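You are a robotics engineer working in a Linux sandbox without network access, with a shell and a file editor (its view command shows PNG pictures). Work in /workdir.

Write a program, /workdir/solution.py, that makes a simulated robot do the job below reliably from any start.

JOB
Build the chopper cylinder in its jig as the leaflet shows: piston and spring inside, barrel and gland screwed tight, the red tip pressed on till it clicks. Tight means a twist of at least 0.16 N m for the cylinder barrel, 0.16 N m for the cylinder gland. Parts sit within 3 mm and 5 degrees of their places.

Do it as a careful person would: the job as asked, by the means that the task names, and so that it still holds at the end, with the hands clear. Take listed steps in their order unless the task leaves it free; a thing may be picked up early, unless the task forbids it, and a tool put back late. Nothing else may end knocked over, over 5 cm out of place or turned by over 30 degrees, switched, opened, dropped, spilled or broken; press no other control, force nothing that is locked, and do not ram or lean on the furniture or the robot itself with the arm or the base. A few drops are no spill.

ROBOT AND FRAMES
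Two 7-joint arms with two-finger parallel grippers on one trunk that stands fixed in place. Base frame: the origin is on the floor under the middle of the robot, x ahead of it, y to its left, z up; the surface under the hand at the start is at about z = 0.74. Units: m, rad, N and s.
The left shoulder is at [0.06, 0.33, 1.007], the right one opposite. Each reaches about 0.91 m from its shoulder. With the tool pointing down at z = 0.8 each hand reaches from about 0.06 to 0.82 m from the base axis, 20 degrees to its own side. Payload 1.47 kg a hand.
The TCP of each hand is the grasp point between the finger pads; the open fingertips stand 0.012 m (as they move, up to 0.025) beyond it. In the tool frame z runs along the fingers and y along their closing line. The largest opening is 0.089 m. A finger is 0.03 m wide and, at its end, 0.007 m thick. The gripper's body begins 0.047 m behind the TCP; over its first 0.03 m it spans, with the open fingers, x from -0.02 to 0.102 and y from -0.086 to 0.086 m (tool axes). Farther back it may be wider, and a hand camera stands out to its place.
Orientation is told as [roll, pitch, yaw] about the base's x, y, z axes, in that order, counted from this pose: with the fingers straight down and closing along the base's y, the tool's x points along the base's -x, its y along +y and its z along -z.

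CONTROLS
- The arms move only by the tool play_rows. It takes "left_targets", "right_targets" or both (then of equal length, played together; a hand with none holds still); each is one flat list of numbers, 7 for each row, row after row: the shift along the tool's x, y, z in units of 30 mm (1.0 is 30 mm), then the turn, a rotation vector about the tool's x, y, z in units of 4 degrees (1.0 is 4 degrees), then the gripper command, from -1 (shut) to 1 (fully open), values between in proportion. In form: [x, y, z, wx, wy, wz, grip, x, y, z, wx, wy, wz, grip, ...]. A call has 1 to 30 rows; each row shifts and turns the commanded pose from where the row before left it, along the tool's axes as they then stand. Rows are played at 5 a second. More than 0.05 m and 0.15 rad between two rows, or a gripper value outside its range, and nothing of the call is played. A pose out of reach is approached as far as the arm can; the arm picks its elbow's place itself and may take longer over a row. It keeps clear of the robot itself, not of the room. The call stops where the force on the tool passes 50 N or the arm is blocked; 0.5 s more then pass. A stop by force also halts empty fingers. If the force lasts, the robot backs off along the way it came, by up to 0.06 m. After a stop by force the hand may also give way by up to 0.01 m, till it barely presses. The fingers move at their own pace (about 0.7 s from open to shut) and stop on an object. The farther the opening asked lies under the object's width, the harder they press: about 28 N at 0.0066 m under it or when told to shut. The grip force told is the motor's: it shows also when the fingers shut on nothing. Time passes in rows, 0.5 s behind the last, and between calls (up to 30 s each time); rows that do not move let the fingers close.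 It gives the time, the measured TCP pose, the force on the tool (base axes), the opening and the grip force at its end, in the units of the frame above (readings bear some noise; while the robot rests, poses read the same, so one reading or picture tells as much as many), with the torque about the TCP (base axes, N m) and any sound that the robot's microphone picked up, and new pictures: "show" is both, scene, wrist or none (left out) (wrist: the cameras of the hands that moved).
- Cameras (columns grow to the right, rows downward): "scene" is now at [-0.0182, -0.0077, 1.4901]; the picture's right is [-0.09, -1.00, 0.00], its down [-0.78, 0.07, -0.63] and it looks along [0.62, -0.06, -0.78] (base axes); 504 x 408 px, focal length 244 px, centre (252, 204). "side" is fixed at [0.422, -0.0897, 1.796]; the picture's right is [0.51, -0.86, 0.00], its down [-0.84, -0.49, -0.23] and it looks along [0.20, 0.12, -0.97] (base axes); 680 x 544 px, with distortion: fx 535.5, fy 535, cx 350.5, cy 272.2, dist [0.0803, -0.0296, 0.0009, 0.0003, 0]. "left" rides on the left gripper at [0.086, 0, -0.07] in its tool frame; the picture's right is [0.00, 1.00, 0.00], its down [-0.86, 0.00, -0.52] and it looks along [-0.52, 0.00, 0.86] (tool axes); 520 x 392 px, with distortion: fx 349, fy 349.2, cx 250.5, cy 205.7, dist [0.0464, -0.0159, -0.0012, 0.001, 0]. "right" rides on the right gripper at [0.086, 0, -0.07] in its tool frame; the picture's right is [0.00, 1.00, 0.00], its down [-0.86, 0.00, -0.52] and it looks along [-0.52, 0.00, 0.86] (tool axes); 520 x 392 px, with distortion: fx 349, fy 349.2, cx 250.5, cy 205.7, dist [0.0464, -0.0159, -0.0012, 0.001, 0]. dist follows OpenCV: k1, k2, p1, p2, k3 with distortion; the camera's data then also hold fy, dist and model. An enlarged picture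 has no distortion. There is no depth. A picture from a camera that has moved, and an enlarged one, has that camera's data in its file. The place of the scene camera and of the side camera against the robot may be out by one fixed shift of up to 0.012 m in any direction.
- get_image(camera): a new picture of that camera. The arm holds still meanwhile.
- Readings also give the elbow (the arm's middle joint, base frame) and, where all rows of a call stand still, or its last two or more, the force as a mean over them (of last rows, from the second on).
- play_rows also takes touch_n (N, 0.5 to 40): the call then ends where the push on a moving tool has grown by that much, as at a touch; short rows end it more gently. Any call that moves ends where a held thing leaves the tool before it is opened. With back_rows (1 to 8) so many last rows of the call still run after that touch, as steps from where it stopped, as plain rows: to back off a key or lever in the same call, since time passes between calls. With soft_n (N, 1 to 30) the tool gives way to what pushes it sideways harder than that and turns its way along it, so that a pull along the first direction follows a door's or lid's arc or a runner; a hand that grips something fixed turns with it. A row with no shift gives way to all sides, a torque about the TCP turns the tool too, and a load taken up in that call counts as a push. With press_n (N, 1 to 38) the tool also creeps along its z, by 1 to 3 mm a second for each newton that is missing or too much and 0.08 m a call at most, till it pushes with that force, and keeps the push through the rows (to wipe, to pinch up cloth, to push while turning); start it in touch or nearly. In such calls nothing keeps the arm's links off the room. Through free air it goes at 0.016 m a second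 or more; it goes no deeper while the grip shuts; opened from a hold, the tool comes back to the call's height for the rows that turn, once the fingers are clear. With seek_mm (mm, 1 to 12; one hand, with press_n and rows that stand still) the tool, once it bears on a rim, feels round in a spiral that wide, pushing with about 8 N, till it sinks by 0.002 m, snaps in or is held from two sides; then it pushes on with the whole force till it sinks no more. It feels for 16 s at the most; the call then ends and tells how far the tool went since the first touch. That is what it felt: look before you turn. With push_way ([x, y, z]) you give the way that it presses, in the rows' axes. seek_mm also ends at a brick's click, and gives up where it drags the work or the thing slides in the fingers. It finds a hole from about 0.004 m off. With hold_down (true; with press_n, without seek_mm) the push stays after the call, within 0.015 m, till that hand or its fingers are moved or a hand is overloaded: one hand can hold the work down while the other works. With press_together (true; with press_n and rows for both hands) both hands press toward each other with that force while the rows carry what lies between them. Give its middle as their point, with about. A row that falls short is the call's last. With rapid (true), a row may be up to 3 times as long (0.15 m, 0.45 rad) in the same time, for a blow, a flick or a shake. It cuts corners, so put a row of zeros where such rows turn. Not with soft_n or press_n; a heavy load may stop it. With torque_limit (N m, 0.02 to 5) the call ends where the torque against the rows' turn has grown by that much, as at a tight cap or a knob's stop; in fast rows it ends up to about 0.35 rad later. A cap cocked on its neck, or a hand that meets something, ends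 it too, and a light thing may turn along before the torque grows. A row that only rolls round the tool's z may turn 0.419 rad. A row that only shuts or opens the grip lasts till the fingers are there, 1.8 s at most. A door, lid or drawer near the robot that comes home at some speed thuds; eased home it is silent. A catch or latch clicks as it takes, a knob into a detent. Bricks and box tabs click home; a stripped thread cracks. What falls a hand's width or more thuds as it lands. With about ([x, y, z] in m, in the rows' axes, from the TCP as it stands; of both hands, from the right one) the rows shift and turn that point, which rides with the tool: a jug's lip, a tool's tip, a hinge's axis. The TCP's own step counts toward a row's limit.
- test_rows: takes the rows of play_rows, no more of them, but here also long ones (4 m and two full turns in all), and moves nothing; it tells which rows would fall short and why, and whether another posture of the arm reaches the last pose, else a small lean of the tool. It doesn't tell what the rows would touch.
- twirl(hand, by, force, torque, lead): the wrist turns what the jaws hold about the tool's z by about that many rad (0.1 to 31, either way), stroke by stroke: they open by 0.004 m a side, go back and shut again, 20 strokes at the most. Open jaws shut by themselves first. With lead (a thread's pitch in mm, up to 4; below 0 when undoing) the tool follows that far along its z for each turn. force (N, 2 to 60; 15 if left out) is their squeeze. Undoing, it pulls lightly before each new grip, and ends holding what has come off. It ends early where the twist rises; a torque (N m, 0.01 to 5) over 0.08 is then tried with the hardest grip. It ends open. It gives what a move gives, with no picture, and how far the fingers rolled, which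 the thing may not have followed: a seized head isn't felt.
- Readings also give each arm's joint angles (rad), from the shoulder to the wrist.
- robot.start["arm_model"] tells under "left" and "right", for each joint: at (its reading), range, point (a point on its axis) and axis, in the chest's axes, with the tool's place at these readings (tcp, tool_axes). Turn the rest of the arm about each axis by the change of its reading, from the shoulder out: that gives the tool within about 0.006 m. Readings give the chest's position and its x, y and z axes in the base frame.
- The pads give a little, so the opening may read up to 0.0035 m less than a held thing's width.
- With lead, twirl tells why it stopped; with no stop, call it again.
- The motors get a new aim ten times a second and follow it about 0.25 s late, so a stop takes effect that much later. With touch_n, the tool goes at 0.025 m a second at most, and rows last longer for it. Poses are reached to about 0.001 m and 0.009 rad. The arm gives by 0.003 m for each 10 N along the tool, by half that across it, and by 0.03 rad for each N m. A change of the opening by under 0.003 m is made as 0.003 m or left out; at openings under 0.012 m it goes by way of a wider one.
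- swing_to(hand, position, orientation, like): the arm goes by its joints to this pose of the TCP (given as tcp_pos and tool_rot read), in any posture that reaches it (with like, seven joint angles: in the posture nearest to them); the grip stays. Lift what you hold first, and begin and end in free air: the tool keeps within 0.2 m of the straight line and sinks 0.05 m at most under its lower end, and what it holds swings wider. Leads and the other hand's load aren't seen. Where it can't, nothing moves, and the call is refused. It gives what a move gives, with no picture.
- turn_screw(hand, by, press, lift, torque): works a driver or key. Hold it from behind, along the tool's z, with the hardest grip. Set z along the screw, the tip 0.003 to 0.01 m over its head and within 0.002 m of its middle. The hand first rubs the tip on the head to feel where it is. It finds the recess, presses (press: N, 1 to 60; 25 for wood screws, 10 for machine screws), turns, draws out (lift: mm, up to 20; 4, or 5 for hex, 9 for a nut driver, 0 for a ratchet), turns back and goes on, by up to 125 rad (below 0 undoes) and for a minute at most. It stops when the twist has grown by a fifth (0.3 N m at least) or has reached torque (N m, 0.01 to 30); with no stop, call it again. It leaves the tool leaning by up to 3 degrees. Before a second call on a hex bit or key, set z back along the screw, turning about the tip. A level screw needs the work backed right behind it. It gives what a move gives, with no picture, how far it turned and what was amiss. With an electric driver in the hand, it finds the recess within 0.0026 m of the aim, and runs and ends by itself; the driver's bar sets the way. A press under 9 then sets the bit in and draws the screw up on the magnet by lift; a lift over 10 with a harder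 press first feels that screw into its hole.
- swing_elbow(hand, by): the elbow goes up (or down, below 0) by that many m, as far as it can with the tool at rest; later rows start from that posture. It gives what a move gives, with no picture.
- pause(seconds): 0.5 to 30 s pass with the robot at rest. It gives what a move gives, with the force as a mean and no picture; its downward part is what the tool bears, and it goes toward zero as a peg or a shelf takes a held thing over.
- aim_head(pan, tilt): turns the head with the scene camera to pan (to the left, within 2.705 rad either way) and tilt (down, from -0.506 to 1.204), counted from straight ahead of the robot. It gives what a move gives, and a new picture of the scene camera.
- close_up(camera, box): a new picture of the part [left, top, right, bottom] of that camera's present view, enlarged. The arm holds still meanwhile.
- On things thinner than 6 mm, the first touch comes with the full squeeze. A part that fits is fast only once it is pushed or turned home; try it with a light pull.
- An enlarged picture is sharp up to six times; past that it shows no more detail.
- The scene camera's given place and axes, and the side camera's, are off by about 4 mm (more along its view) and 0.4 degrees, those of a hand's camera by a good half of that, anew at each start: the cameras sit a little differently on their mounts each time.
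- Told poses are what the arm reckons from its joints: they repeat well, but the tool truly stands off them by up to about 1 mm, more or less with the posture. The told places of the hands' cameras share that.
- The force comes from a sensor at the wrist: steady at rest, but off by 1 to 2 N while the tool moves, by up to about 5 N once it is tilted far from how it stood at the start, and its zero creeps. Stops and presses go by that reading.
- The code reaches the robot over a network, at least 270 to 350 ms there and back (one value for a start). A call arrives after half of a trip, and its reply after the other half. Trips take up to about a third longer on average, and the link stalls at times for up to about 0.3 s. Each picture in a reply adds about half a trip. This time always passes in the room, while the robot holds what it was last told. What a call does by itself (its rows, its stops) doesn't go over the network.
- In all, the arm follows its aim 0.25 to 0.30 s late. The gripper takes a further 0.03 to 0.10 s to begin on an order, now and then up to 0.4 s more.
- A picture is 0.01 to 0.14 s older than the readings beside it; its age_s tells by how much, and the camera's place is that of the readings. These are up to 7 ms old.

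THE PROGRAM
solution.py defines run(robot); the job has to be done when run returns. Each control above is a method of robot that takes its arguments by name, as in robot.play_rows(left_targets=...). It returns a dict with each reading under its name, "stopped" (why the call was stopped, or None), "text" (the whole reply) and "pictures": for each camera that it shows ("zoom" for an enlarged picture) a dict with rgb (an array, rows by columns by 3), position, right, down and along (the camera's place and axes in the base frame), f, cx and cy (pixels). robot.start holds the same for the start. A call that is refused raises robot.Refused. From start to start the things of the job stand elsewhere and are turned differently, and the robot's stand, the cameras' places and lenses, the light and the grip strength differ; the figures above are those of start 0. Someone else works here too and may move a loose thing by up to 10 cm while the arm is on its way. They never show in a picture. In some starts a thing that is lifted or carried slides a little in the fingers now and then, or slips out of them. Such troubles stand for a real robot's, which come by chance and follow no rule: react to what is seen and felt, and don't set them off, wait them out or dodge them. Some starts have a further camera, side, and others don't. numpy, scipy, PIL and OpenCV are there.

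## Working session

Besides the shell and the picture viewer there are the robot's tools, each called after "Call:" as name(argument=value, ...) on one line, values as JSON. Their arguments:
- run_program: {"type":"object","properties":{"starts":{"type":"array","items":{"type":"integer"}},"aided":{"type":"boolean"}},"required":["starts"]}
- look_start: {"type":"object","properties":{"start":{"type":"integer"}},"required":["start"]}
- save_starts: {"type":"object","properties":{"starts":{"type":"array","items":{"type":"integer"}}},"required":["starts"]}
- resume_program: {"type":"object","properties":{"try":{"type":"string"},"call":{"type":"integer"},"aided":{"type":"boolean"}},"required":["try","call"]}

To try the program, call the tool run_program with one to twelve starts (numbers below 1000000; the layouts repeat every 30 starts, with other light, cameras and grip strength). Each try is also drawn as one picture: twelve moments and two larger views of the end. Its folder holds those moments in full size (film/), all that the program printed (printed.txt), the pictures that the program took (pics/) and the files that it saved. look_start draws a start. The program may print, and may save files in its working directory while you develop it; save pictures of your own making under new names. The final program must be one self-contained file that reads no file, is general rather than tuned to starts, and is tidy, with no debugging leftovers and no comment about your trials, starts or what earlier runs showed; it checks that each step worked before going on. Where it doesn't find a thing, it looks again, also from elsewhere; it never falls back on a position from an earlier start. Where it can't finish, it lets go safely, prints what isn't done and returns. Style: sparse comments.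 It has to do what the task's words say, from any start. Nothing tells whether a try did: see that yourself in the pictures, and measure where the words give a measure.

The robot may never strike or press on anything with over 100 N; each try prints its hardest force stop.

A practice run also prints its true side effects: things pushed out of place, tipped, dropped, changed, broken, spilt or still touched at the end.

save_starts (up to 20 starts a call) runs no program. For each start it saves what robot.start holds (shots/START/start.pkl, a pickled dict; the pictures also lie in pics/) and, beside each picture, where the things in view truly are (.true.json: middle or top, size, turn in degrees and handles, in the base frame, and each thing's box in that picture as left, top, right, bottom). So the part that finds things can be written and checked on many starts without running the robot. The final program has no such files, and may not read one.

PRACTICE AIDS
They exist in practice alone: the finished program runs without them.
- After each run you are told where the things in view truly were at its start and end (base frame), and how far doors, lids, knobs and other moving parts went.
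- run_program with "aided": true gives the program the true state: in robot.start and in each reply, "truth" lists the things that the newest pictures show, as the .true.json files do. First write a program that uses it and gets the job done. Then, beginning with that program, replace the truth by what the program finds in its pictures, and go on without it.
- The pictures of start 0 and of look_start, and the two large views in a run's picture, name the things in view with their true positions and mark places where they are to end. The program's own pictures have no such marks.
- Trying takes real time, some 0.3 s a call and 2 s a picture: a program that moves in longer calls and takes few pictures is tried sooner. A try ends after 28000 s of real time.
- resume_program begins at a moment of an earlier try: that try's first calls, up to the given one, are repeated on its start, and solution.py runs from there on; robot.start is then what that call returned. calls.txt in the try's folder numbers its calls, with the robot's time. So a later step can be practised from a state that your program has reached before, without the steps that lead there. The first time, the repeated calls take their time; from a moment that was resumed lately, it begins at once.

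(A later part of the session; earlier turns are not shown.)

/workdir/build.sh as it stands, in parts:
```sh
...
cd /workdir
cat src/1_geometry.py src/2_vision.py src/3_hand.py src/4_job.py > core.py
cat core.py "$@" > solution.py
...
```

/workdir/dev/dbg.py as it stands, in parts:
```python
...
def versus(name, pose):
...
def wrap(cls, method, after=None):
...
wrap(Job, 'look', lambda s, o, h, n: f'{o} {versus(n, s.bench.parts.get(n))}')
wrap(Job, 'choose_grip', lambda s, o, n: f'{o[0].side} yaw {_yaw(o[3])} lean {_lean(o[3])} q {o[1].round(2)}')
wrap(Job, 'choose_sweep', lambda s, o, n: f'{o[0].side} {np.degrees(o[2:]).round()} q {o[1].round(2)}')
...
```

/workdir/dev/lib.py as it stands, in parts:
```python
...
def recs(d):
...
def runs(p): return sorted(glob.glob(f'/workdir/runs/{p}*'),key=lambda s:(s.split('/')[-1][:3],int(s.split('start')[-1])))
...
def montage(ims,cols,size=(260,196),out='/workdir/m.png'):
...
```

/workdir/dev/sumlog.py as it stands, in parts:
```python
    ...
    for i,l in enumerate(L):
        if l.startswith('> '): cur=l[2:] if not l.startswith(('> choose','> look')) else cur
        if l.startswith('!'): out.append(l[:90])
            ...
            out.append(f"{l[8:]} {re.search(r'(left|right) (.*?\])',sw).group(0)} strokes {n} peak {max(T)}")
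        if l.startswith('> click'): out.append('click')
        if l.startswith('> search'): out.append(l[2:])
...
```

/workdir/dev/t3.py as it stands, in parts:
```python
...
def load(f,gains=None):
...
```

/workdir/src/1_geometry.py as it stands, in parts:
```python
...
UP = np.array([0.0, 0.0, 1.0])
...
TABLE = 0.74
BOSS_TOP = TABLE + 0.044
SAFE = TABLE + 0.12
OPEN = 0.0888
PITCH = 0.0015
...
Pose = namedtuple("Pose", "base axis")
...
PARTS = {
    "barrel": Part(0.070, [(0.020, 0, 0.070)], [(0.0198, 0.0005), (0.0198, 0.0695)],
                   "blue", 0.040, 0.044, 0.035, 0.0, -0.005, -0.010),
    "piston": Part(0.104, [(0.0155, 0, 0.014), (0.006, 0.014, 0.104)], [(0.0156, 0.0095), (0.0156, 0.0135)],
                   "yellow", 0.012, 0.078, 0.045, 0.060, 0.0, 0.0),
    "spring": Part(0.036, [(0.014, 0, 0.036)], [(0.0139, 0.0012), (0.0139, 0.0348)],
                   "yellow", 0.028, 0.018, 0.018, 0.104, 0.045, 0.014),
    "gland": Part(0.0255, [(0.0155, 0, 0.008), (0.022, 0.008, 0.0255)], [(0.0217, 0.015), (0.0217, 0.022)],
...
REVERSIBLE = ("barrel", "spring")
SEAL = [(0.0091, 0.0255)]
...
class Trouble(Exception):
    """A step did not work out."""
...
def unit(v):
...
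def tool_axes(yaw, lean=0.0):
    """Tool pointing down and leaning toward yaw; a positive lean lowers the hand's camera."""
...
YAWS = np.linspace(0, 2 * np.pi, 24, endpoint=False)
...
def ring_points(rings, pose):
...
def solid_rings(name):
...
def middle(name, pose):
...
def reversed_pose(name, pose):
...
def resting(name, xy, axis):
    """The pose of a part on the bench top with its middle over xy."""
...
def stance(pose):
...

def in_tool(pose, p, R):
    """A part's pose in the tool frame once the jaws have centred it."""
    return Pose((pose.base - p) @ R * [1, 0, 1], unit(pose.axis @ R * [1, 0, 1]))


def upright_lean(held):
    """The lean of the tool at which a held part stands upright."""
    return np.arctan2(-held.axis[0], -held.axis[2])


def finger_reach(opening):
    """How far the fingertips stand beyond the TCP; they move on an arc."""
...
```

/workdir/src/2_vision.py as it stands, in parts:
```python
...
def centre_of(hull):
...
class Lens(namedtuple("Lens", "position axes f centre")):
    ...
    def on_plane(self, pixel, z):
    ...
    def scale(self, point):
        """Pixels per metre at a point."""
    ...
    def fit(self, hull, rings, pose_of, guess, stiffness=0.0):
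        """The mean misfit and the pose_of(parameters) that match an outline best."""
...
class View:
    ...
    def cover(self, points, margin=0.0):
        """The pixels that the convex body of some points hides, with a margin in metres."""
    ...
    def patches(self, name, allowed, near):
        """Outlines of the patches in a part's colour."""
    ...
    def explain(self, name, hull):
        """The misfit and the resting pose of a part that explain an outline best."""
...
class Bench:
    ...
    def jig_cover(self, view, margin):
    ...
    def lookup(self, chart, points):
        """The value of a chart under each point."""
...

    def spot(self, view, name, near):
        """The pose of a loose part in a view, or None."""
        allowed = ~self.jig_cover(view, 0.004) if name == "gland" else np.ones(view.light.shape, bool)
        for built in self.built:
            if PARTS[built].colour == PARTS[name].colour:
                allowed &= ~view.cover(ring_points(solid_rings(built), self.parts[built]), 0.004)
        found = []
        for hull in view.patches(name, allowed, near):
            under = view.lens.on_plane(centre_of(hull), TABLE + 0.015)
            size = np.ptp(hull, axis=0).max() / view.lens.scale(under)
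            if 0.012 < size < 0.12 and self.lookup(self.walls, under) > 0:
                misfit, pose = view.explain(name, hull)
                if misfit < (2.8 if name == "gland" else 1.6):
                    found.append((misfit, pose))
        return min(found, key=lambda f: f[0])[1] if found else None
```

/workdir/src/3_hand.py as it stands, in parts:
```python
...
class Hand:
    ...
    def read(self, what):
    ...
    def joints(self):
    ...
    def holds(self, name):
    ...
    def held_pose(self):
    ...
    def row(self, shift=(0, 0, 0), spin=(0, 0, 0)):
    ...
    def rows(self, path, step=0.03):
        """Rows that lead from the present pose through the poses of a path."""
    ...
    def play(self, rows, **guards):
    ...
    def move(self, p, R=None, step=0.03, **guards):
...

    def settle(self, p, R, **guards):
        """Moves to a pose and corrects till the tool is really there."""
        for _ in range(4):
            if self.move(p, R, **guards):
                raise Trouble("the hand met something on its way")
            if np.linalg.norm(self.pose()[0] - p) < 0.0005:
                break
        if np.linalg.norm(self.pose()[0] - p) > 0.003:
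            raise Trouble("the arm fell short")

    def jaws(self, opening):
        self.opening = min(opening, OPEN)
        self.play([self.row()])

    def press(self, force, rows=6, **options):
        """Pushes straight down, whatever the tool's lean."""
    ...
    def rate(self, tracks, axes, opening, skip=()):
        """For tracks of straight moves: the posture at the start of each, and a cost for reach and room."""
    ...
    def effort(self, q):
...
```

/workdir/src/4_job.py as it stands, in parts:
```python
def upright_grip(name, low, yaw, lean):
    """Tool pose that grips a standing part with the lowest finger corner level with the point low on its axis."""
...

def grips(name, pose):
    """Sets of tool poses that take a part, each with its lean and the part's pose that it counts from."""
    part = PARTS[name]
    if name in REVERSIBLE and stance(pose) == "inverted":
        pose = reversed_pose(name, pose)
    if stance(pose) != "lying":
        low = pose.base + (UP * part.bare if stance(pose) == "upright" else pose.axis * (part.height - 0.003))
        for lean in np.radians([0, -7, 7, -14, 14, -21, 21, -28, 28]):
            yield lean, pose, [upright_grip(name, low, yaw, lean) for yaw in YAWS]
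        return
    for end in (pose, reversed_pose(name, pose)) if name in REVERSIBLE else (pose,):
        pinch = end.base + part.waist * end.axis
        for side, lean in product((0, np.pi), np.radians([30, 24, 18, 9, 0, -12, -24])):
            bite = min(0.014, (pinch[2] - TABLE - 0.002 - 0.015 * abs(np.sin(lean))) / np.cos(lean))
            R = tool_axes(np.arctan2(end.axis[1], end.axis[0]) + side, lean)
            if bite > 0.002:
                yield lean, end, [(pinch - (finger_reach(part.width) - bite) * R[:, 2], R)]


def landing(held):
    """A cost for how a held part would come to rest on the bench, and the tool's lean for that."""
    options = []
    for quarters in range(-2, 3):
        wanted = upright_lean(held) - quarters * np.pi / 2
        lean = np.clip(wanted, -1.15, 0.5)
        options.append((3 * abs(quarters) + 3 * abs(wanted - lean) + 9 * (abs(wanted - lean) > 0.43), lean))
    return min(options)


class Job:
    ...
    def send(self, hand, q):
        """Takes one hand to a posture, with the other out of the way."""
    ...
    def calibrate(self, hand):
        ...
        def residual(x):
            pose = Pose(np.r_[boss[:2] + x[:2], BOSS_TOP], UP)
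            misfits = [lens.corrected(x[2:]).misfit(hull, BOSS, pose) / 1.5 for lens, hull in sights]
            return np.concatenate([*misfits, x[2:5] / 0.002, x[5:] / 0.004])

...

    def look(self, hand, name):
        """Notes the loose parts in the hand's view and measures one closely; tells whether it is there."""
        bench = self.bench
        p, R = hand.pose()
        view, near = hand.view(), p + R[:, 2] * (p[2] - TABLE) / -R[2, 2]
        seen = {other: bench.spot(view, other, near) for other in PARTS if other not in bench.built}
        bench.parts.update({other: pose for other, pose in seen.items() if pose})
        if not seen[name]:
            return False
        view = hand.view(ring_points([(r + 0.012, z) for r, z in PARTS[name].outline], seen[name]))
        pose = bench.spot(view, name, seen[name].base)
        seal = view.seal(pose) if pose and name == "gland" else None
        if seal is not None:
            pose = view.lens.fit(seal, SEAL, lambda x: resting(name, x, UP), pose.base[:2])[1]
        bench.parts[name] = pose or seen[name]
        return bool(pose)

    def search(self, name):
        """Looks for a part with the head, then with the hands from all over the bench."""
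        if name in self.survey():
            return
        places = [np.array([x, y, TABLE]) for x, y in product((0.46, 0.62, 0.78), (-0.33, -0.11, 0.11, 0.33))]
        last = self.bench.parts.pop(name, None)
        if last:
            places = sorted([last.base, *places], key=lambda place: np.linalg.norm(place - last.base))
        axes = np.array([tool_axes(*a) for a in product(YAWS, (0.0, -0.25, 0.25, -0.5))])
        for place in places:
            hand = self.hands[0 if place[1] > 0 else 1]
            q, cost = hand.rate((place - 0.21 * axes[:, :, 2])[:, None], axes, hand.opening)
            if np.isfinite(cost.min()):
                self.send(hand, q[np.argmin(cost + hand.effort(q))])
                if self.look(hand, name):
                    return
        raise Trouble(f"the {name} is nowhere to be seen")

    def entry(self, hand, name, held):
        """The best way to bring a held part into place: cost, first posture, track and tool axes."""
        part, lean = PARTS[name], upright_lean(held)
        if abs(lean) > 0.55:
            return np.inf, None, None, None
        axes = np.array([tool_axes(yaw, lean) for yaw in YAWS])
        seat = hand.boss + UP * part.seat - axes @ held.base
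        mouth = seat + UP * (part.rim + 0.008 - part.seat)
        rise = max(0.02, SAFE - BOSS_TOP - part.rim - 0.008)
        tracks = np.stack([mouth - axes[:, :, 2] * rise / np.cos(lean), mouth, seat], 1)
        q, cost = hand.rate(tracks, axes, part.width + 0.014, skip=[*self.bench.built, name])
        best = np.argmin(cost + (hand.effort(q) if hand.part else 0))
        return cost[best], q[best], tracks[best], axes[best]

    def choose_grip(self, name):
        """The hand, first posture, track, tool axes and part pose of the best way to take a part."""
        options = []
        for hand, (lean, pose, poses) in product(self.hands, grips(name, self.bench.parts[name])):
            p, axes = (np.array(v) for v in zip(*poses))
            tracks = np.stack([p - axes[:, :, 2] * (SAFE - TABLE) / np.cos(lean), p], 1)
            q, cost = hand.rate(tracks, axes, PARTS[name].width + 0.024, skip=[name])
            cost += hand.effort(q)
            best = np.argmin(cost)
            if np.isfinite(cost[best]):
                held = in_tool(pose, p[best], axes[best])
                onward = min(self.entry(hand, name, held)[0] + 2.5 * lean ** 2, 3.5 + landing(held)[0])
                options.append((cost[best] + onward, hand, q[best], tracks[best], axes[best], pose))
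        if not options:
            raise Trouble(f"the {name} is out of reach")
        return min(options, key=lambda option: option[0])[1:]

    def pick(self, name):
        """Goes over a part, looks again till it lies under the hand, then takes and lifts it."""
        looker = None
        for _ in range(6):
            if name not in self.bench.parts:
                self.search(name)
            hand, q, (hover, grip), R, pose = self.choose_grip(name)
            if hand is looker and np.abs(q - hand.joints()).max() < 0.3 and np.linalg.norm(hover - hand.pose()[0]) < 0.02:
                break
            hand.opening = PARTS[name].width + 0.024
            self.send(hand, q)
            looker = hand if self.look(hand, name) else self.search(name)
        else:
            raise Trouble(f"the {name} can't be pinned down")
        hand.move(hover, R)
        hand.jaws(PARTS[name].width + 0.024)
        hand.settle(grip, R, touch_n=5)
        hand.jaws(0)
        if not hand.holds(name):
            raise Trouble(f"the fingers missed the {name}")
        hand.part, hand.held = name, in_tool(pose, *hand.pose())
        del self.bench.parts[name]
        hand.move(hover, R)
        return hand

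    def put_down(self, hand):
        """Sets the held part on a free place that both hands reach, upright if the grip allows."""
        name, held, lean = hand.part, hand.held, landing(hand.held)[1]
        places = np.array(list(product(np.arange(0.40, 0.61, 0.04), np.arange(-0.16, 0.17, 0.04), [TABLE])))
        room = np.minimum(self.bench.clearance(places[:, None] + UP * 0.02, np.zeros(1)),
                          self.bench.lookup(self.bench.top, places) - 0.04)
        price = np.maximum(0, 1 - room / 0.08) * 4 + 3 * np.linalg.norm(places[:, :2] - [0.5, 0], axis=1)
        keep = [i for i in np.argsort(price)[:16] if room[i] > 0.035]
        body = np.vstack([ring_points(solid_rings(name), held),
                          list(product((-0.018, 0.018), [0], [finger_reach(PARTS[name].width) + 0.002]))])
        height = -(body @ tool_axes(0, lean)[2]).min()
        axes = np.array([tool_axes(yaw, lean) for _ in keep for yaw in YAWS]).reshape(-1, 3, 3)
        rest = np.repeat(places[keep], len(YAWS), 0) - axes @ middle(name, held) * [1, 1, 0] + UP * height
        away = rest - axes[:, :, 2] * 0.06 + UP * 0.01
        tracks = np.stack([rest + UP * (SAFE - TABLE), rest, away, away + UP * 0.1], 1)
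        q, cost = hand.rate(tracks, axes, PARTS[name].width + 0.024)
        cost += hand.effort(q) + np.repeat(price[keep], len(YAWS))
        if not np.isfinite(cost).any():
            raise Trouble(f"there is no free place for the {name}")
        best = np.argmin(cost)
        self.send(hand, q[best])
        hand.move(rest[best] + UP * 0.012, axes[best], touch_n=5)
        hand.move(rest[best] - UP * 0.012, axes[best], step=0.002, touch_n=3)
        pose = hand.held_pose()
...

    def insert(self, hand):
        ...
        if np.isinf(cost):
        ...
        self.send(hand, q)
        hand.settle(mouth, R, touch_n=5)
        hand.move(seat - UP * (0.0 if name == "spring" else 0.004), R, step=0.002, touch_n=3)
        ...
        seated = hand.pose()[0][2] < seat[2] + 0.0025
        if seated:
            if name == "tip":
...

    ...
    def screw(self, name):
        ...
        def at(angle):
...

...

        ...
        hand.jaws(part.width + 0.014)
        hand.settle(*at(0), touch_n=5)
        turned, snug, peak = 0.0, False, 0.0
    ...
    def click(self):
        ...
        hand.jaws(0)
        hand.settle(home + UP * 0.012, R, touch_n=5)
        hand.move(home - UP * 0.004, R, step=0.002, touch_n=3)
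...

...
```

```bash
cd /workdir; cat > dev/ed.py <<'EOF'
def edit(f,*pairs):
    p='/workdir/src/'+f; s=open(p).read()
    for a,b in pairs:
        if isinstance(a,tuple):
            i=s.index(a[0]); j=s.index(a[1],i+1) if a[1] else len(s); s=s[:i]+b+s[j:]
        else:
            assert s.count(a)==1,(s.count(a),a); s=s.replace(a,b)
    open(p,'w').write(s)
EOF
python3 - <<'EOF'
exec(open('dev/ed.py').read())
edit('1_geometry.py',('0.018, 0.018, 0.104, 0.045, 0.014','0.018, 0.018, 0.060, 0.045, 0.014'),
 ('SAFE = TABLE + 0.12\n','ROD_TOP = BOSS_TOP + 0.104\nSAFE = TABLE + 0.12\n'))
edit('2_vision.py',(("    def spot(self",None),'''    def spot(self, view, name, near):
        """The pose of a loose part in a view, or None."""
        colour, limits = PARTS[name].colour, np.array(view.light.shape[::-1]) - 2
        alike = [other for other in PARTS if PARTS[other].colour == colour]
        allowed = ~self.jig_cover(view, 0.004) if name == "gland" else np.ones(view.light.shape, bool)
        for other in set(alike) & set(self.built):
            allowed &= ~view.cover(ring_points(solid_rings(other), self.parts[other]), 0.004)
        found = []
        for hull in view.patches(name, allowed, near):
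            under = view.lens.on_plane(centre_of(hull), TABLE + 0.015)
            size = np.ptp(hull, axis=0).max() / view.lens.scale(under)
            if 0.012 < size < 0.12 and hull.min() > 1 and (hull < limits).all() and self.lookup(self.walls, under) > 0:
                fits = {other: view.explain(other, hull) for other in alike if other not in self.built}
                misfit, pose = fits[name]
                if misfit < (2.8 if name == "gland" else 1.5) and misfit <= min(fit[0] for fit in fits.values()):
                    moved = np.linalg.norm(under - self.parts[name].base) if name in self.parts else 0
                    found.append((misfit + 5 * min(moved, 0.2), pose))
        return min(found, key=lambda f: f[0])[1] if found else None


'''))
edit('3_hand.py',(("    def settle(","    def jaws("),'''    def approach(self, p, R=None):
        """A straight move near things, which must neither touch nor fall short."""
        if self.move(p, R, touch_n=5):
            raise Trouble("the hand met something on its way")
        if np.linalg.norm(self.pose()[0] - p) > 0.004:
            raise Trouble("the arm fell short")

'''))
edit('4_job.py',(("def grips(","def landing("),'''def grips(name, pose):
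    """Tool poses that take a part, in one set for each lean."""
    part = PARTS[name]
    if stance(pose) != "lying":
        low = pose.base + (UP * part.bare if stance(pose) == "upright" else pose.axis * (part.height - 0.003))
        for lean in np.radians([0, -7, 7, -14, 14, -21, 21, -28, 28]):
            yield lean, [upright_grip(name, low, yaw, lean) for yaw in YAWS]
        return
    pinch = pose.base + part.waist * pose.axis
    for side, lean in product((0, np.pi), np.radians([30, 24, 18, 9, 0, -12, -24])):
        bite = min(0.014, (pinch[2] - TABLE - 0.002 - 0.015 * abs(np.sin(lean))) / np.cos(lean))
        R = tool_axes(np.arctan2(pose.axis[1], pose.axis[0]) + side, lean)
        if bite > 0.002:
            yield lean, [(pinch - (finger_reach(part.width) - bite) * R[:, 2], R)]


def in_hand(name, pose, p, R):
    """A part's pose in the tool frame once the jaws have centred it, counted from its handier end."""
    held = Pose((pose.base - p) @ R * [1, 0, 1], unit(pose.axis @ R * [1, 0, 1]))
    return min(held, reversed_pose(name, held), key=landing) if name in REVERSIBLE else held


'''),
("x[2:5] / 0.002, x[5:] / 0.004])","x[2:4] / 0.002, x[4:] / 0.004])"),
(("    def look(self","    def search("),'''    def look(self, hand, name):
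        """Notes the loose parts in the hand's view; tells whether the named one is among them."""
        bench = self.bench
        p, R = hand.pose()
        view, near = hand.view(), p + R[:, 2] * (p[2] - TABLE) / -R[2, 2]
        seen = {other: bench.spot(view, other, near) for other in PARTS if other not in bench.built}
        for other, pose in seen.items():
            if pose and (other == name or np.linalg.norm(pose.base - bench.parts.get(other, pose).base) < 0.16):
                bench.parts[other] = pose
        return bool(seen[name])

    def measure(self, hand, name):
        """The exact pose of a part under the hand, or None if it is not where it was."""
        expected = self.bench.parts[name]
        view = hand.view(ring_points([(r + 0.012, z) for r, z in PARTS[name].outline], expected))
        pose = self.bench.spot(view, name, expected.base)
        seal = view.seal(pose) if pose and name == "gland" else None
        if seal is not None:
            pose = view.lens.fit(seal, SEAL, lambda x: resting(name, x, UP), pose.base[:2])[1]
        if pose:
            self.bench.parts[name] = pose
            if np.linalg.norm(middle(name, pose) - middle(name, expected)) < 0.007:
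                return pose if abs(pose.axis @ expected.axis) > 0.985 else None

'''),
(("        mouth = seat + UP * (part.rim","        q, cost = hand.rate(tracks, axes, part.width + 0.014, skip"),
'''        clear = 0.02 + (ROD_TOP if "piston" in self.bench.built else BOSS_TOP + part.rim)
        mouth = seat + UP * (clear - BOSS_TOP - part.seat)
        tracks = np.stack([mouth - axes[:, :, 2] * max(0.01, SAFE - clear) / np.cos(lean), mouth, seat], 1)
'''),
(("    def choose_grip(","    def put_down("),'''    def choose_grip(self, name):
        """The hand, first posture, track and tool axes of the best way to take a part."""
        pose, options = self.bench.parts[name], []
        for hand, (lean, poses) in product(self.hands, grips(name, pose)):
            p, axes = (np.array(v) for v in zip(*poses))
            tracks = np.stack([p - axes[:, :, 2] * (SAFE - TABLE) / np.cos(lean), p], 1)
            q, cost = hand.rate(tracks, axes, PARTS[name].width + 0.024, skip=[name])
            cost += hand.effort(q)
            best = np.argmin(cost)
            if np.isfinite(cost[best]):
                held = in_hand(name, pose, p[best], axes[best])
                onward = min(self.entry(hand, name, held)[0] + 2.5 * lean ** 2, 3.5 + landing(held)[0])
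                options.append((cost[best] + onward, hand, q[best], tracks[best], axes[best]))
        if not options:
            raise Trouble(f"the {name} is out of reach")
        return min(options, key=lambda option: option[0])[1:]

    def pick(self, name):
        """Goes over a part, looks again from just above it, then takes and lifts it."""
        looker = pose = None
        for _ in range(9):
            if name not in self.bench.parts:
                self.search(name)
            hand, q, (hover, grip), R = self.choose_grip(name)
            hand.opening = PARTS[name].width + 0.024
            if hand is not looker or np.abs(q - hand.joints()).max() > 0.3:
                self.send(hand, q)
                looker = hand if self.look(hand, name) else self.search(name)
                continue
            top = ring_points(solid_rings(name), self.bench.parts[name])[:, 2].max()
            above = grip - R[:, 2] * (top + 0.034 + 0.015 * abs(R[2, 0]) - grip[2]) / -R[2, 2]
            hand.play(hand.rows([(hover, R)]) + [hand.row()])
            hand.approach(above, R)
            pose = self.measure(hand, name)
            if pose:
                break
            hand.move(hover, R)
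            looker = None
        if not pose:
            raise Trouble(f"the {name} can't be pinned down")
        grip, R = min((grip for _, poses in grips(name, pose) for grip in poses),
                      key=lambda grip: np.linalg.norm(grip[1] - R))
        hand.approach(grip, R)
        hand.jaws(0)
        if not hand.holds(name):
            raise Trouble(f"the fingers missed the {name}")
        hand.part, hand.held = name, in_hand(name, pose, *hand.pose())
        del self.bench.parts[name]
        hand.move(hover, R)
        return hand

'''),
(("        hand.settle(mouth, R, touch_n=5)","        if seated:"),'''        hand.approach(mouth, R)

        def over(height):
            return hand.boss + UP * height - hand.pose()[1] @ hand.held.base

        def proud():
            return hand.held_pose().base[2] - BOSS_TOP - part.seat

        for height in (part.rim + 0.011, part.rim + 0.004, part.seat - (0.0 if name == "spring" else 0.004)):
            if hand.move(over(height), step=0.002, touch_n=3):
                break
        if proud() > 0.002:
            hand.press(8, rows=8)
        if proud() > 0.0025:
            hand.press(8, rows=2, seek_mm=4)
        seated = proud() < 0.0025
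'''),
("        hand.settle(*at(0), touch_n=5)","        hand.approach(*at(0))"),
("        hand.settle(home + UP * 0.012, R, touch_n=5)","        hand.approach(home + UP * 0.012, R)"))
edit('1_geometry.py',(("def in_tool(","def upright_lean("),''))
s=open('dev/dbg.py').read()
s=s.replace("wrap(Job, 'choose_grip'","wrap(Job, 'measure', lambda s, o, h, n: f'{bool(o)} {versus(n, s.bench.parts.get(n))}')\nwrap(Job, 'choose_grip'")
open('dev/dbg.py','w').write(s)
s=open('dev/sumlog.py').read()
s=s.replace("('> choose','> look')","('> choose','> look','> measure')").replace("        if l.startswith('> click')","        if l.startswith('< measure') and 'False' in l: out.append('MOVED? '+l[10:110])\n        if \"{'press_n': 8}\" in l: out.append('nudge '+[x for x in L[:i] if x.startswith('> pick')][-1][7:])\n        if l.startswith('> click')")
open('dev/sumlog.py','w').write(s)
EOF
./build.sh dev/dbg.py dev/inhand_log.py
```

```text
1176 solution.py
```

Call:
run_program(starts=[4,5,6,7,8,9,20,21], aided=true)

```text
start 4: the program ran to its end; ended at 558 s after 247 calls; force stops 0; side effects: none; picture: runs/015_start4/film.png
truly, at the start (base frame, m): piston with rod middle [0.631, 0.191, 0.792], turned 42.0 degrees; return spring middle [0.633, -0.162, 0.758], turned -132.0 degrees; cylinder barrel middle [0.426, 0.122, 0.76], turned 47.0 degrees; cylinder gland middle [0.737, -0.018, 0.753], turned -67.0 degrees; rod tip middle [0.525, -0.155, 0.749], turned -3.0 degrees; cylinder foot middle [0.624, 0.05, 0.768], turned -90.0 degrees
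truly, at the end (base frame, m): piston with rod middle [0.63, 0.049, 0.836], turned 42.0 degrees; return spring middle [0.629, 0.051, 0.816], turned -160.0 degrees; cylinder barrel middle [0.63, 0.05, 0.809], turned -81.0 degrees; cylinder gland middle [0.63, 0.05, 0.849], turned -45.0 degrees; rod tip middle [0.63, 0.049, 0.886], turned -4.0 degrees
The cylinder is built.

start 5: the program ran to its end; ended at 548 s after 245 calls; force stops 0; side effects: none; picture: runs/015_start5/film.png
truly, at the start (base frame, m): piston with rod middle [0.521, -0.061, 0.792], turned 32.0 degrees; return spring middle [0.64, -0.003, 0.758], turned -152.0 degrees; cylinder barrel middle [0.549, 0.328, 0.76], turned -54.0 degrees; cylinder gland middle [0.589, 0.222, 0.753], turned -2.0 degrees; rod tip middle [0.702, -0.112, 0.749], turned -149.0 degrees; cylinder foot middle [0.674, 0.1, 0.768], turned -90.0 degrees
truly, at the end (base frame, m): piston with rod middle [0.68, 0.1, 0.836], turned 23.0 degrees; return spring middle [0.68, 0.099, 0.816], turned -139.0 degrees; cylinder barrel middle [0.68, 0.1, 0.809], turned 63.0 degrees; cylinder gland middle [0.68, 0.1, 0.849], turned -41.0 degrees; rod tip middle [0.68, 0.1, 0.887], turned -121.0 degrees
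the piston slipped out of the fingers; trying again
The cylinder is built.

start 6: the program ran to its end; ended at 99 s after 57 calls; force stops 0; side effects: none; picture: runs/015_start6/film.png
truly, at the start (base frame, m): piston with rod middle [0.505, 0.075, 0.792], turned 47.0 degrees; return spring middle [0.596, 0.229, 0.758], turned -76.0 degrees; cylinder barrel middle [0.519, 0.01, 0.76], turned 8.0 degrees; cylinder gland middle [0.611, 0.157, 0.753], turned 173.0 degrees; rod tip middle [0.652, -0.049, 0.749], turned 133.0 degrees; cylinder foot middle [0.624, 0.05, 0.768], turned -90.0 degrees; leaflet middle [0.834, -0.029, 0.873], turned -82.0 degrees
truly, at the end (base frame, m): piston with rod middle [0.505, 0.075, 0.792], turned 47.0 degrees; return spring middle [0.596, 0.229, 0.758], turned -76.0 degrees; cylinder barrel middle [0.519, 0.01, 0.76], turned 8.0 degrees; cylinder gland middle [0.611, 0.157, 0.753], turned 173.0 degrees; rod tip middle [0.652, -0.049, 0.749], turned 133.0 degrees
the barrel is out of reach; trying again
the barrel is out of reach; trying again
the barrel is out of reach; trying again
the barrel is out of reach; trying again
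the barrel is out of reach; trying again
Stopped: the barrel is out of reach. Not done: barrel, piston, spring, gland, tip.

start 7: the program ran to its end; ended at 1361 s after 474 calls; force stops 0; side effects: none; picture: runs/015_start7/film.png
truly, at the start (base frame, m): piston with rod middle [0.654, 0.331, 0.792], turned 171.0 degrees; return spring middle [0.673, 0.218, 0.758], turned -173.0 degrees; cylinder barrel middle [0.582, 0.095, 0.76], turned 59.0 degrees; cylinder gland middle [0.708, -0.186, 0.753], turned 172.0 degrees; rod tip middle [0.719, -0.029, 0.749], turned -180.0 degrees; cylinder foot middle [0.674, 0.1, 0.768], turned -90.0 degrees
truly, at the end (base frame, m): piston with rod middle [0.654, 0.331, 0.792], turned 171.0 degrees; return spring middle [0.673, 0.218, 0.758], turned -173.0 degrees; cylinder barrel middle [0.68, 0.099, 0.809], turned 103.0 degrees; cylinder gland middle [0.708, -0.186, 0.753], turned 172.0 degrees; rod tip middle [0.719, -0.029, 0.749], turned -180.0 degrees
the barrel does not come tight; trying again
the barrel does not come tight; trying again
the barrel does not come tight; trying again
the barrel does not come tight; trying again
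the barrel does not come tight; trying again
Stopped: the barrel does not come tight. Not done: barrel, piston, spring, gland, tip.

start 8: the program ran to its end; ended at 614 s after 275 calls; force stops 0; side effects: none; picture: runs/015_start8/film.png
truly, at the start (base frame, m): piston with rod middle [0.756, -0.189, 0.792], turned -66.0 degrees; return spring middle [0.497, -0.136, 0.758], turned -43.0 degrees; cylinder barrel middle [0.558, 0.193, 0.76], turned -142.0 degrees; cylinder gland middle [0.571, -0.164, 0.753], turned -158.0 degrees; rod tip middle [0.437, 0.028, 0.749], turned -107.0 degrees; cylinder foot middle [0.623, 0.0, 0.768], turned -90.0 degrees
truly, at the end (base frame, m): piston with rod middle [0.63, 0.0, 0.836], turned -35.0 degrees; return spring middle [0.631, -0.001, 0.816], turned -21.0 degrees; cylinder barrel middle [0.63, 0.0, 0.809], turned -13.0 degrees; cylinder gland middle [0.63, 0.0, 0.849], turned -178.0 degrees; rod tip middle [0.63, 0.0, 0.886], turned -153.0 degrees
the piston slipped out of the fingers; trying again
The cylinder is built.

start 9: the program ran to its end; ended at 1388 s after 476 calls; force stops 0; side effects: none; picture: runs/015_start9/film.png
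truly, at the start (base frame, m): piston with rod middle [0.5, 0.047, 0.792], turned 127.0 degrees; return spring middle [0.722, -0.003, 0.758], turned -125.0 degrees; cylinder barrel middle [0.688, 0.19, 0.76], turned -114.0 degrees; cylinder gland middle [0.712, -0.121, 0.753], turned 44.0 degrees; rod tip middle [0.736, 0.1, 0.749], turned -124.0 degrees; cylinder foot middle [0.623, 0.05, 0.768], turned -90.0 degrees
truly, at the end (base frame, m): 
the barrel does not come tight; trying again
the barrel does not come tight; trying again
the barrel does not come tight; trying again
the barrel does not come tight; trying again
the barrel does not come tight; trying again
Stopped: the barrel does not come tight. Not done: barrel, piston, spring, gland, tip.

start 20: the program ran to its end; ended at 559 s after 247 calls; force stops 0; side effects: none; picture: runs/015_start20/film.png
truly, at the start (base frame, m): piston with rod middle [0.745, 0.172, 0.792], turned -137.0 degrees; return spring middle [0.635, -0.25, 0.758], turned -36.0 degrees; cylinder barrel middle [0.692, -0.164, 0.76], turned 24.0 degrees; cylinder gland middle [0.558, -0.224, 0.753], turned -100.0 degrees; rod tip middle [0.652, 0.123, 0.749], turned -36.0 degrees; cylinder foot middle [0.673, 0.0, 0.768], turned -90.0 degrees
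truly, at the end (base frame, m): piston with rod middle [0.679, -0.001, 0.836], turned -132.0 degrees; return spring middle [0.678, -0.002, 0.816], turned -77.0 degrees; cylinder barrel middle [0.68, -0.001, 0.809], turned -129.0 degrees; cylinder gland middle [0.68, -0.001, 0.849], turned 9.0 degrees; rod tip middle [0.679, -0.001, 0.887], turned -19.0 degrees
The cylinder is built.

start 21: the program ran to its end; ended at 1305 s after 495 calls; force stops 0; side effects: none; picture: runs/015_start21/film.png
truly, at the start (base frame, m): piston with rod middle [0.635, 0.271, 0.792], turned -57.0 degrees; return spring middle [0.747, -0.16, 0.758], turned 133.0 degrees; cylinder barrel middle [0.576, 0.165, 0.76], turned -176.0 degrees; cylinder gland middle [0.63, -0.039, 0.753], turned 136.0 degrees; rod tip middle [0.522, -0.24, 0.749], turned -150.0 degrees; cylinder foot middle [0.723, -0.05, 0.768], turned -90.0 degrees
truly, at the end (base frame, m): 
the barrel slipped out of the fingers; trying again
the barrel does not come tight; trying again
the barrel does not come tight; trying again
the barrel does not come tight; trying again
the barrel does not come tight; trying again
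Stopped: the barrel does not come tight. Not done: barrel, piston, spring, gland, tip.
```

```bash
cd /workdir; python3 dev/sumlog.py 015 | cut -c1-620; sed -n '/> screw barrel/,/! screw/p' runs/015_start7/log.txt | grep "^      " | cut -c1-130 | sed -n '26,62p'
```

```text
015_start4 barrel left [-60. 150.   0.] strokes 8 peak 0.26; inhand lifted gland tilt 0 [-1.5 -1.  -2.4]; inhand carried gland tilt 0 [ 0.5 -3.9 -0.2]; gland left [-60. 150.   0.] strokes 8 peak 0.27; nudge tip; click; click :heard: snap @38
015_start5 barrel left [-195.  150.    0.] strokes 8 peak 0.24; ! pick: the piston slipped out of the fingers; gland left [-195.  150.    0.] strokes 8 peak 0.25; insert left:heard: snap @18
015_start6 ! choose_grip: the barrel is out of reach; ! pick: the barrel is out of reach; ! choose_grip: the barrel is out of reach; ! pick: the barrel is out of reach; ! choose_grip: the barrel is out of reach; ! pick: the barrel is out of reach; ! choose_grip: the barrel is out of reach; ! pick: the barrel is out of reach; ! choose_grip: the barrel is out of reach; ! pick: the barrel is out of reach; ! choose_grip: the barrel is out of reach; ! pick: the barrel is out of reach
015_start7 barrel left [-135.  150.    0.] strokes 15 peak 0.01; ! screw: the barrel does not come tight; barrel left [-135.  150.    0.] strokes 15 peak 0.01; ! screw: the barrel does not come tight; barrel left [-135.  150.    0.] strokes 15 peak 0.0; ! screw: the barrel does not come tight; barrel left [-135.  150.    0.] strokes 15 peak 0.0; ! screw: the barrel does not come tight; barrel left [-135.  150.    0.] strokes 15 peak 0.0; ! screw: the barrel does not come tight; barrel left [-135.  150.    0.] strokes 15 peak 0.0; ! screw: the barrel does not come tight
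015_start8 MOVED? left barrel (0.0s) False true [0.617, 0.193, 0.76] tilt 90 yaw 106.0 err_mm [-58.9   1.1   0. ] axis; search barrel; barrel left [-120.  150.    0.] strokes 8 peak 0.27; pick piston:heard: thud; ! pick: the piston slipped out of the fingers; gland right [-142.  150.    0.] strokes 8 peak 0.23; click; click :heard: snap @29
015_start9 barrel left [-135.  150.    0.] strokes 15 peak 0.01; ! screw: the barrel does not come tight; barrel left [-135.  150.    0.] strokes 15 peak 0.02; ! screw: the barrel does not come tight; barrel left [-135.  150.    0.] strokes 15 peak 0.03; ! screw: the barrel does not come tight; barrel left [-135.  150.    0.] strokes 15 peak 0.02; ! screw: the barrel does not come tight; barrel left [-135.  150.    0.] strokes 15 peak 0.02; ! screw: the barrel does not come tight; barrel left [-135.  150.    0.] strokes 15 peak 0.01; ! screw: the barrel does not come tight
015_start20 inhand carried barrel tilt 25 [-0.1 -0.1  0.3]; barrel right [-97. 120.  -6.] strokes 9 peak 0.29; gland right [-90. 120.  -6.] strokes 9 peak 0.29; insert left:heard: snap @18
015_start21 ! put_down: the barrel slipped out of the fingers; search barrel; barrel right [-97. 120. -12.] strokes 18 peak 0.01; ! screw: the barrel does not come tight; barrel right [-97. 120. -12.] strokes 18 peak 0.0; ! screw: the barrel does not come tight; barrel right [-97. 120. -12.] strokes 19 peak 0.0; ! screw: the barrel does not come tight; barrel right [-97. 120. -12.] strokes 19 peak -0.01; ! screw: the barrel does not come tight; barrel right [-97. 120. -12.] strokes 18 peak 0.0; ! screw: the barrel does not come tight
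      [96] 211.3 play_ l n=1  p=[0.6799, 0.0998, 0.8451] F=[-0.7, -0.2, 0.0] Tz=0.0 w=0.054 
      [97] 216.2 play_ l n=20  p=[0.6789, 0.0989, 0.8442] F=[-0.4, 0.2, -0.1] Tz=-0.01 w=0.054 
      [98] 218.2 play_ l n=1  p=[0.6794, 0.0992, 0.8444] F=[-0.2, -0.2, -0.2] Tz=0.0 w=0.04 
      [99] 223.1 play_ l n=20 {'torque_limit': 0.1} p=[0.6798, 0.0993, 0.8441] F=[-0.5, 0.3, -0.3] Tz=-0.01 w=0.04 
      [100] 224.4 play_ l n=1  p=[0.68, 0.0994, 0.8441] F=[-0.5, 0.0, -0.3] Tz=0.0 w=0.054 
      [101] 229.2 play_ l n=20  p=[0.68, 0.0998, 0.845] F=[-0.6, 0.1, -0.2] Tz=0.0 w=0.054 
      [102] 231.0 play_ l n=1  p=[0.68, 0.0998, 0.845] F=[-0.5, 0.1, 0.0] Tz=0.0 w=0.0396 
      [103] 235.9 play_ l n=20 {'torque_limit': 0.1} p=[0.6797, 0.1, 0.8448] F=[-0.3, 0.3, -0.3] Tz=-0.01 w=0.0396 
      [104] 237.1 play_ l n=1  p=[0.6797, 0.0997, 0.8449] F=[-0.5, 0.0, -0.1] Tz=0.0 w=0.0536 
      [105] 242.1 play_ l n=20  p=[0.6799, 0.0999, 0.8445] F=[-0.4, -0.2, 0.2] Tz=0.01 w=0.0536 
      [106] 243.3 play_ l n=1  p=[0.6797, 0.1, 0.8441] F=[-0.4, 0.5, 0.0] Tz=0.0 w=0.0396 
      [107] 248.2 play_ l n=20 {'torque_limit': 0.1} p=[0.6796, 0.0995, 0.844] F=[-0.1, 0.0, -0.1] Tz=0.0 w=0.0396 
      [108] 249.4 play_ l n=1  p=[0.6799, 0.099, 0.8451] F=[0.0, 0.0, -0.1] Tz=0.0 w=0.054 
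      [109] 254.3 play_ l n=20  p=[0.68, 0.1005, 0.8446] F=[-0.4, 0.2, -0.2] Tz=0.0 w=0.054 
      [110] 256.1 play_ l n=1  p=[0.6797, 0.1001, 0.8443] F=[-0.2, 0.2, -0.2] Tz=0.0 w=0.04 
      [111] 261.0 play_ l n=20 {'torque_limit': 0.1} p=[0.6804, 0.0995, 0.844] F=[-0.3, -0.2, -0.1] Tz=-0.01 w=0.04 
      [112] 262.3 play_ l n=1  p=[0.6801, 0.0997, 0.8454] F=[-0.4, 0.1, -0.2] Tz=-0.01 w=0.054 
      [113] 267.2 play_ l n=20  p=[0.6795, 0.0984, 0.8441] F=[0.4, -0.2, -0.2] Tz=0.0 w=0.054 
      [114] 268.5 play_ l n=1  p=[0.6797, 0.0997, 0.8444] F=[0.1, 0.0, -0.2] Tz=-0.01 w=0.0396 
      [115] 273.3 play_ l n=20 {'torque_limit': 0.1} p=[0.6801, 0.0998, 0.8445] F=[-0.3, 0.5, 0.0] Tz=0.0 w=0.0396 
      [116] 274.6 play_ l n=1  p=[0.68, 0.0995, 0.8445] F=[-0.3, 0.3, -0.1] Tz=0.0 w=0.0536 
      [117] 279.4 play_ l n=20  p=[0.6797, 0.0988, 0.844] F=[-0.1, -0.2, 0.0] Tz=0.0 w=0.0536 
      [118] 281.0 play_ l n=1  p=[0.68, 0.0991, 0.844] F=[0.1, -0.3, 0.0] Tz=-0.01 w=0.0396 
      [119] 285.8 play_ l n=20 {'torque_limit': 0.1} p=[0.679, 0.0997, 0.8446] F=[-0.1, -0.2, -0.7] Tz=-0.01 w=0.0396 
      [120] 287.1 play_ l n=1  p=[0.679, 0.0997, 0.845] F=[-0.1, 0.1, -0.1] Tz=-0.01 w=0.054 
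      [121] 291.9 play_ l n=20  p=[0.6802, 0.1001, 0.8439] F=[-0.5, 0.6, -0.2] Tz=0.0 w=0.054 
      [122] 293.2 play_ l n=1  p=[0.6801, 0.0996, 0.8441] F=[-0.4, 0.2, 0.0] Tz=-0.01 w=0.04 
      [123] 298.1 play_ l n=20 {'torque_limit': 0.1} p=[0.6799, 0.0992, 0.845] F=[-0.2, -0.1, -0.4] Tz=-0.02 w=0.04 
      [124] 299.4 play_ l n=1  p=[0.68, 0.0994, 0.845] F=[-0.2, -0.2, -0.2] Tz=-0.01 w=0.054 
      [125] 304.2 play_ l n=20  p=[0.6793, 0.0998, 0.8439] F=[-0.3, 0.1, 0.1] Tz=0.0 w=0.054 
      [126] 306.0 play_ l n=1  p=[0.6793, 0.1, 0.8441] F=[-0.1, 0.1, 0.0] Tz=0.0 w=0.0396 
      [127] 310.9 play_ l n=20 {'torque_limit': 0.1} p=[0.6798, 0.0997, 0.8448] F=[-0.4, -0.1, -0.2] Tz=0.0 w=0.0392 
      [128] 312.2 play_ l n=1  p=[0.68, 0.0997, 0.8452] F=[-0.1, -0.2, 0.0] Tz=0.0 w=0.0536 
      [129] 317.1 play_ l n=20  p=[0.68, 0.0992, 0.844] F=[-0.2, -0.2, -0.1] Tz=-0.01 w=0.0536 
      [130] 318.9 play_ l n=1  p=[0.6802, 0.0997, 0.8443] F=[-0.5, -0.1, 0.1] Tz=0.0 w=0.0396 
      [131] 323.8 play_ l n=20 {'torque_limit': 0.1} p=[0.6797, 0.0998, 0.8442] F=[-0.2, 0.1, 0.2] Tz=-0.01 w=0.0396 
      [132] 325.1 play_ l n=1  p=[0.6798, 0.0994, 0.8448] F=[-0.4, -0.1, 0.1] Tz=-0.01 w=0.054 
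```

```bash
cd /workdir; for s in 014_start0 014_start1 014_start2 014_start3 015_start4 015_start5 015_start8 015_start20 015_start7 015_start9 015_start21; do echo "== $s"; awk '/> screw barrel/{exit} {print}' runs/$s/log.txt > /tmp/a; grep "choose_grip barrel (" /tmp/a | head -2 | tail -1 | cut -c28-60;  grep "inhand carried barrel" /tmp/a | tail -1 | cut -c24-120; grep "touch_n': 3" /tmp/a | tail -1 | cut -c1-150; done; cd dev; python3 - <<'EOF'
exec(open('lib.py').read())
for d in runs('014')+runs('015'):
    s=pickle.load(open(d+'/start.pkl','rb')); t=[t for t in s['truth'] if t['name']=='cylinder barrel'][0]
    print(d[-11:],{k:v for k,v in t.items() if k not in('box','name','size','foot_top_z')})
EOF
```

```text
== 014_start0
 right yaw 1.0 lean 24.0 q [ 0.88
 true [0.633, 0.043, 0.895] tilt 0 yaw -104.0 err_mm [ 0.5 -1.9 -0.4] axis [0. 0. 1.]
      [67] 121.2 play_ r n=9 {'touch_n': 3} p=[0.6317, 0.0483, 0.8524] F=[0.2, -0.4, -1.4] Tz=0.01 w=0.0396 stopped in row 8 (right hand): the force o
== 014_start1
 left yaw 307.0 lean 24.0 q [-0.1
 true [0.624, 0.096, 0.895] tilt 0 yaw -11.0 err_mm [-1.  -0.4  0.1] axis [-0.  0.  1.]
      [82] 164.9 play_ r n=9 {'touch_n': 3} p=[0.6293, 0.0989, 0.8479] F=[-0.5, -0.3, 0.0] Tz=0.03 w=0.0401 stopped in row 9 (right hand): the force o
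== 014_start2
 left yaw 348.0 lean 24.0 q [ 0.7
 true [0.681, -0.051, 0.895] tilt 0 yaw 15.0 err_mm [-1.1 -1.3 -0.1] axis [-0.  0.  1.]
      [75] 130.1 play_ r n=9 {'touch_n': 3} p=[0.6803, -0.0512, 0.8465] F=[-1.3, 0.1, 0.6] Tz=0.02 w=0.04 stopped in row 9 (right hand): the force on 
== 014_start3
 left yaw 9.0 lean 18.0 q [ 0.33 
 true [0.629, 0.147, 0.896] tilt 0 yaw 62.0 err_mm [ 0.2  0.4 -0.3] axis [0. 0. 1.]
      [72] 130.6 play_ l n=9 {'touch_n': 3} p=[0.63, 0.1493, 0.8464] F=[0.7, 1.3, -0.2] Tz=0.01 w=0.0391 stopped in row 9 (left hand): the force on th
== 015_start4
 left yaw 227.0 lean 24.0 q [0.18
 true [0.63, 0.05, 0.896] tilt 0 yaw -89.0 err_mm [ 0.4  0.2 -1.9] axis [-0.  0.  1.]
      [67] 119.4 play_ l n=7 {'touch_n': 3} p=[0.6304, 0.0496, 0.8465] F=[0.0, 0.5, 0.7] Tz=0.01 w=0.0397 stopped in row 7 (left hand): the force on t
== 015_start5
 left yaw 126.0 lean 24.0 q [ 0.2
 true [0.68, 0.099, 0.895] tilt 0 yaw 55.0 err_mm [-0.   0.8 -0.1] axis [-0.  0.  1.]
      [68] 125.2 play_ l n=7 {'touch_n': 3} p=[0.6799, 0.0991, 0.8468] F=[-0.1, 0.5, 0.3] Tz=-0.02 w=0.0397 stopped in row 7 (left hand): the force on
== 015_start8
 left yaw 217.0 lean 24.0 q [0.01
 true [0.63, -0.001, 0.895] tilt 0 yaw -22.0 err_mm [0.  0.8 0.1] axis [ 0. -0.  1.]
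      [82] 160.1 play_ l n=7 {'touch_n': 3} p=[0.6297, -0.0007, 0.848] F=[0.4, 0.2, -0.3] Tz=0.0 w=0.0395 stopped in row 7 (left hand): the force on t
== 015_start20
 right yaw 204.0 lean -0.0 q [ 0.
 true [0.677, -0.008, 0.895] tilt 1 yaw -135.0 err_mm [-0.7  0.2  0. ] axis [-0. -0.  1.]
      [66] 120.3 play_ r n=7 {'touch_n': 3} p=[0.6779, -0.0024, 0.8486] F=[1.1, 1.0, 0.4] Tz=0.0 w=0.0394 stopped in row 7 (right hand): the force on 
== 015_start7
 right yaw 59.0 lean 30.0 q [0.44
 true [0.68, 0.1, 0.895] tilt 180 yaw -90.0 err_mm [ 0.1  0.2 -0.1] axis [-0. -0.  1.]
      [68] 128.6 play_ l n=7 {'touch_n': 3} p=[0.6805, 0.0998, 0.843] F=[-0.5, 0.0, -0.5] Tz=0.01 w=0.04 
== 015_start9
 left yaw 246.0 lean 24.0 q [-0.0
 true [0.63, 0.05, 0.895] tilt 180 yaw -120.0 err_mm [ 0.5 -0.9  0.3] axis [0. 0. 1.]
      [71] 134.7 play_ l n=8 {'touch_n': 3} p=[0.6301, 0.0489, 0.8415] F=[0.0, 0.0, -0.9] Tz=0.0 w=0.0397 
== 015_start21
 right yaw 4.0 lean 24.0 q [ 1.02
 true [0.718, -0.057, 0.895] tilt 180 yaw 39.0 err_mm [-1.2 -0.6 -0.3] axis [-0. -0.  1.]
      [89] 167.1 play_ r n=7 {'touch_n': 3} p=[0.7271, -0.0526, 0.8468] F=[0.1, 0.3, -0.8] Tz=-0.01 w=0.0396 
/014_start0 {'centre': [0.494, 0.024, 0.76], 'yaw': -179.0, 'tilt': 90}
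/014_start1 {'centre': [0.721, 0.212, 0.76], 'yaw': -52.0, 'tilt': 90}
/014_start2 {'centre': [0.57, -0.005, 0.76], 'yaw': 168.0, 'tilt': 90}
/014_start3 {'centre': [0.76, 0.175, 0.76], 'yaw': -171.0, 'tilt': 90}
/015_start4 {'centre': [0.426, 0.122, 0.76], 'yaw': 47.0, 'tilt': 90}
/015_start5 {'centre': [0.549, 0.328, 0.76], 'yaw': -54.0, 'tilt': 90}
/015_start6 {'centre': [0.519, 0.01, 0.76], 'yaw': 8.0, 'tilt': 90}
/015_start7 {'centre': [0.582, 0.095, 0.76], 'yaw': 59.0, 'tilt': 90}
/015_start8 {'centre': [0.558, 0.193, 0.76], 'yaw': -142.0, 'tilt': 90}
/015_start9 {'centre': [0.688, 0.19, 0.76], 'yaw': -114.0, 'tilt': 90}
015_start20 {'centre': [0.692, -0.164, 0.76], 'yaw': 24.0, 'tilt': 90}
015_start21 {'centre': [0.576, 0.165, 0.76], 'yaw': -176.0, 'tilt': 90}
```

```bash
cd /workdir/dev; python3 - <<'EOF'
exec(open('lib.py').read())
ims=[]
for d in ['015_start4','015_start5','015_start20','015_start7','015_start9','015_start21']:
    R=recs('/workdir/runs/'+d)
    ims.append([r for r in R if r['tag'].startswith('measure') and 'barrel' in r['tag']][0]['rgb'])
montage(ims,3,(420,316))
EOF
```

```text
(no output)
```

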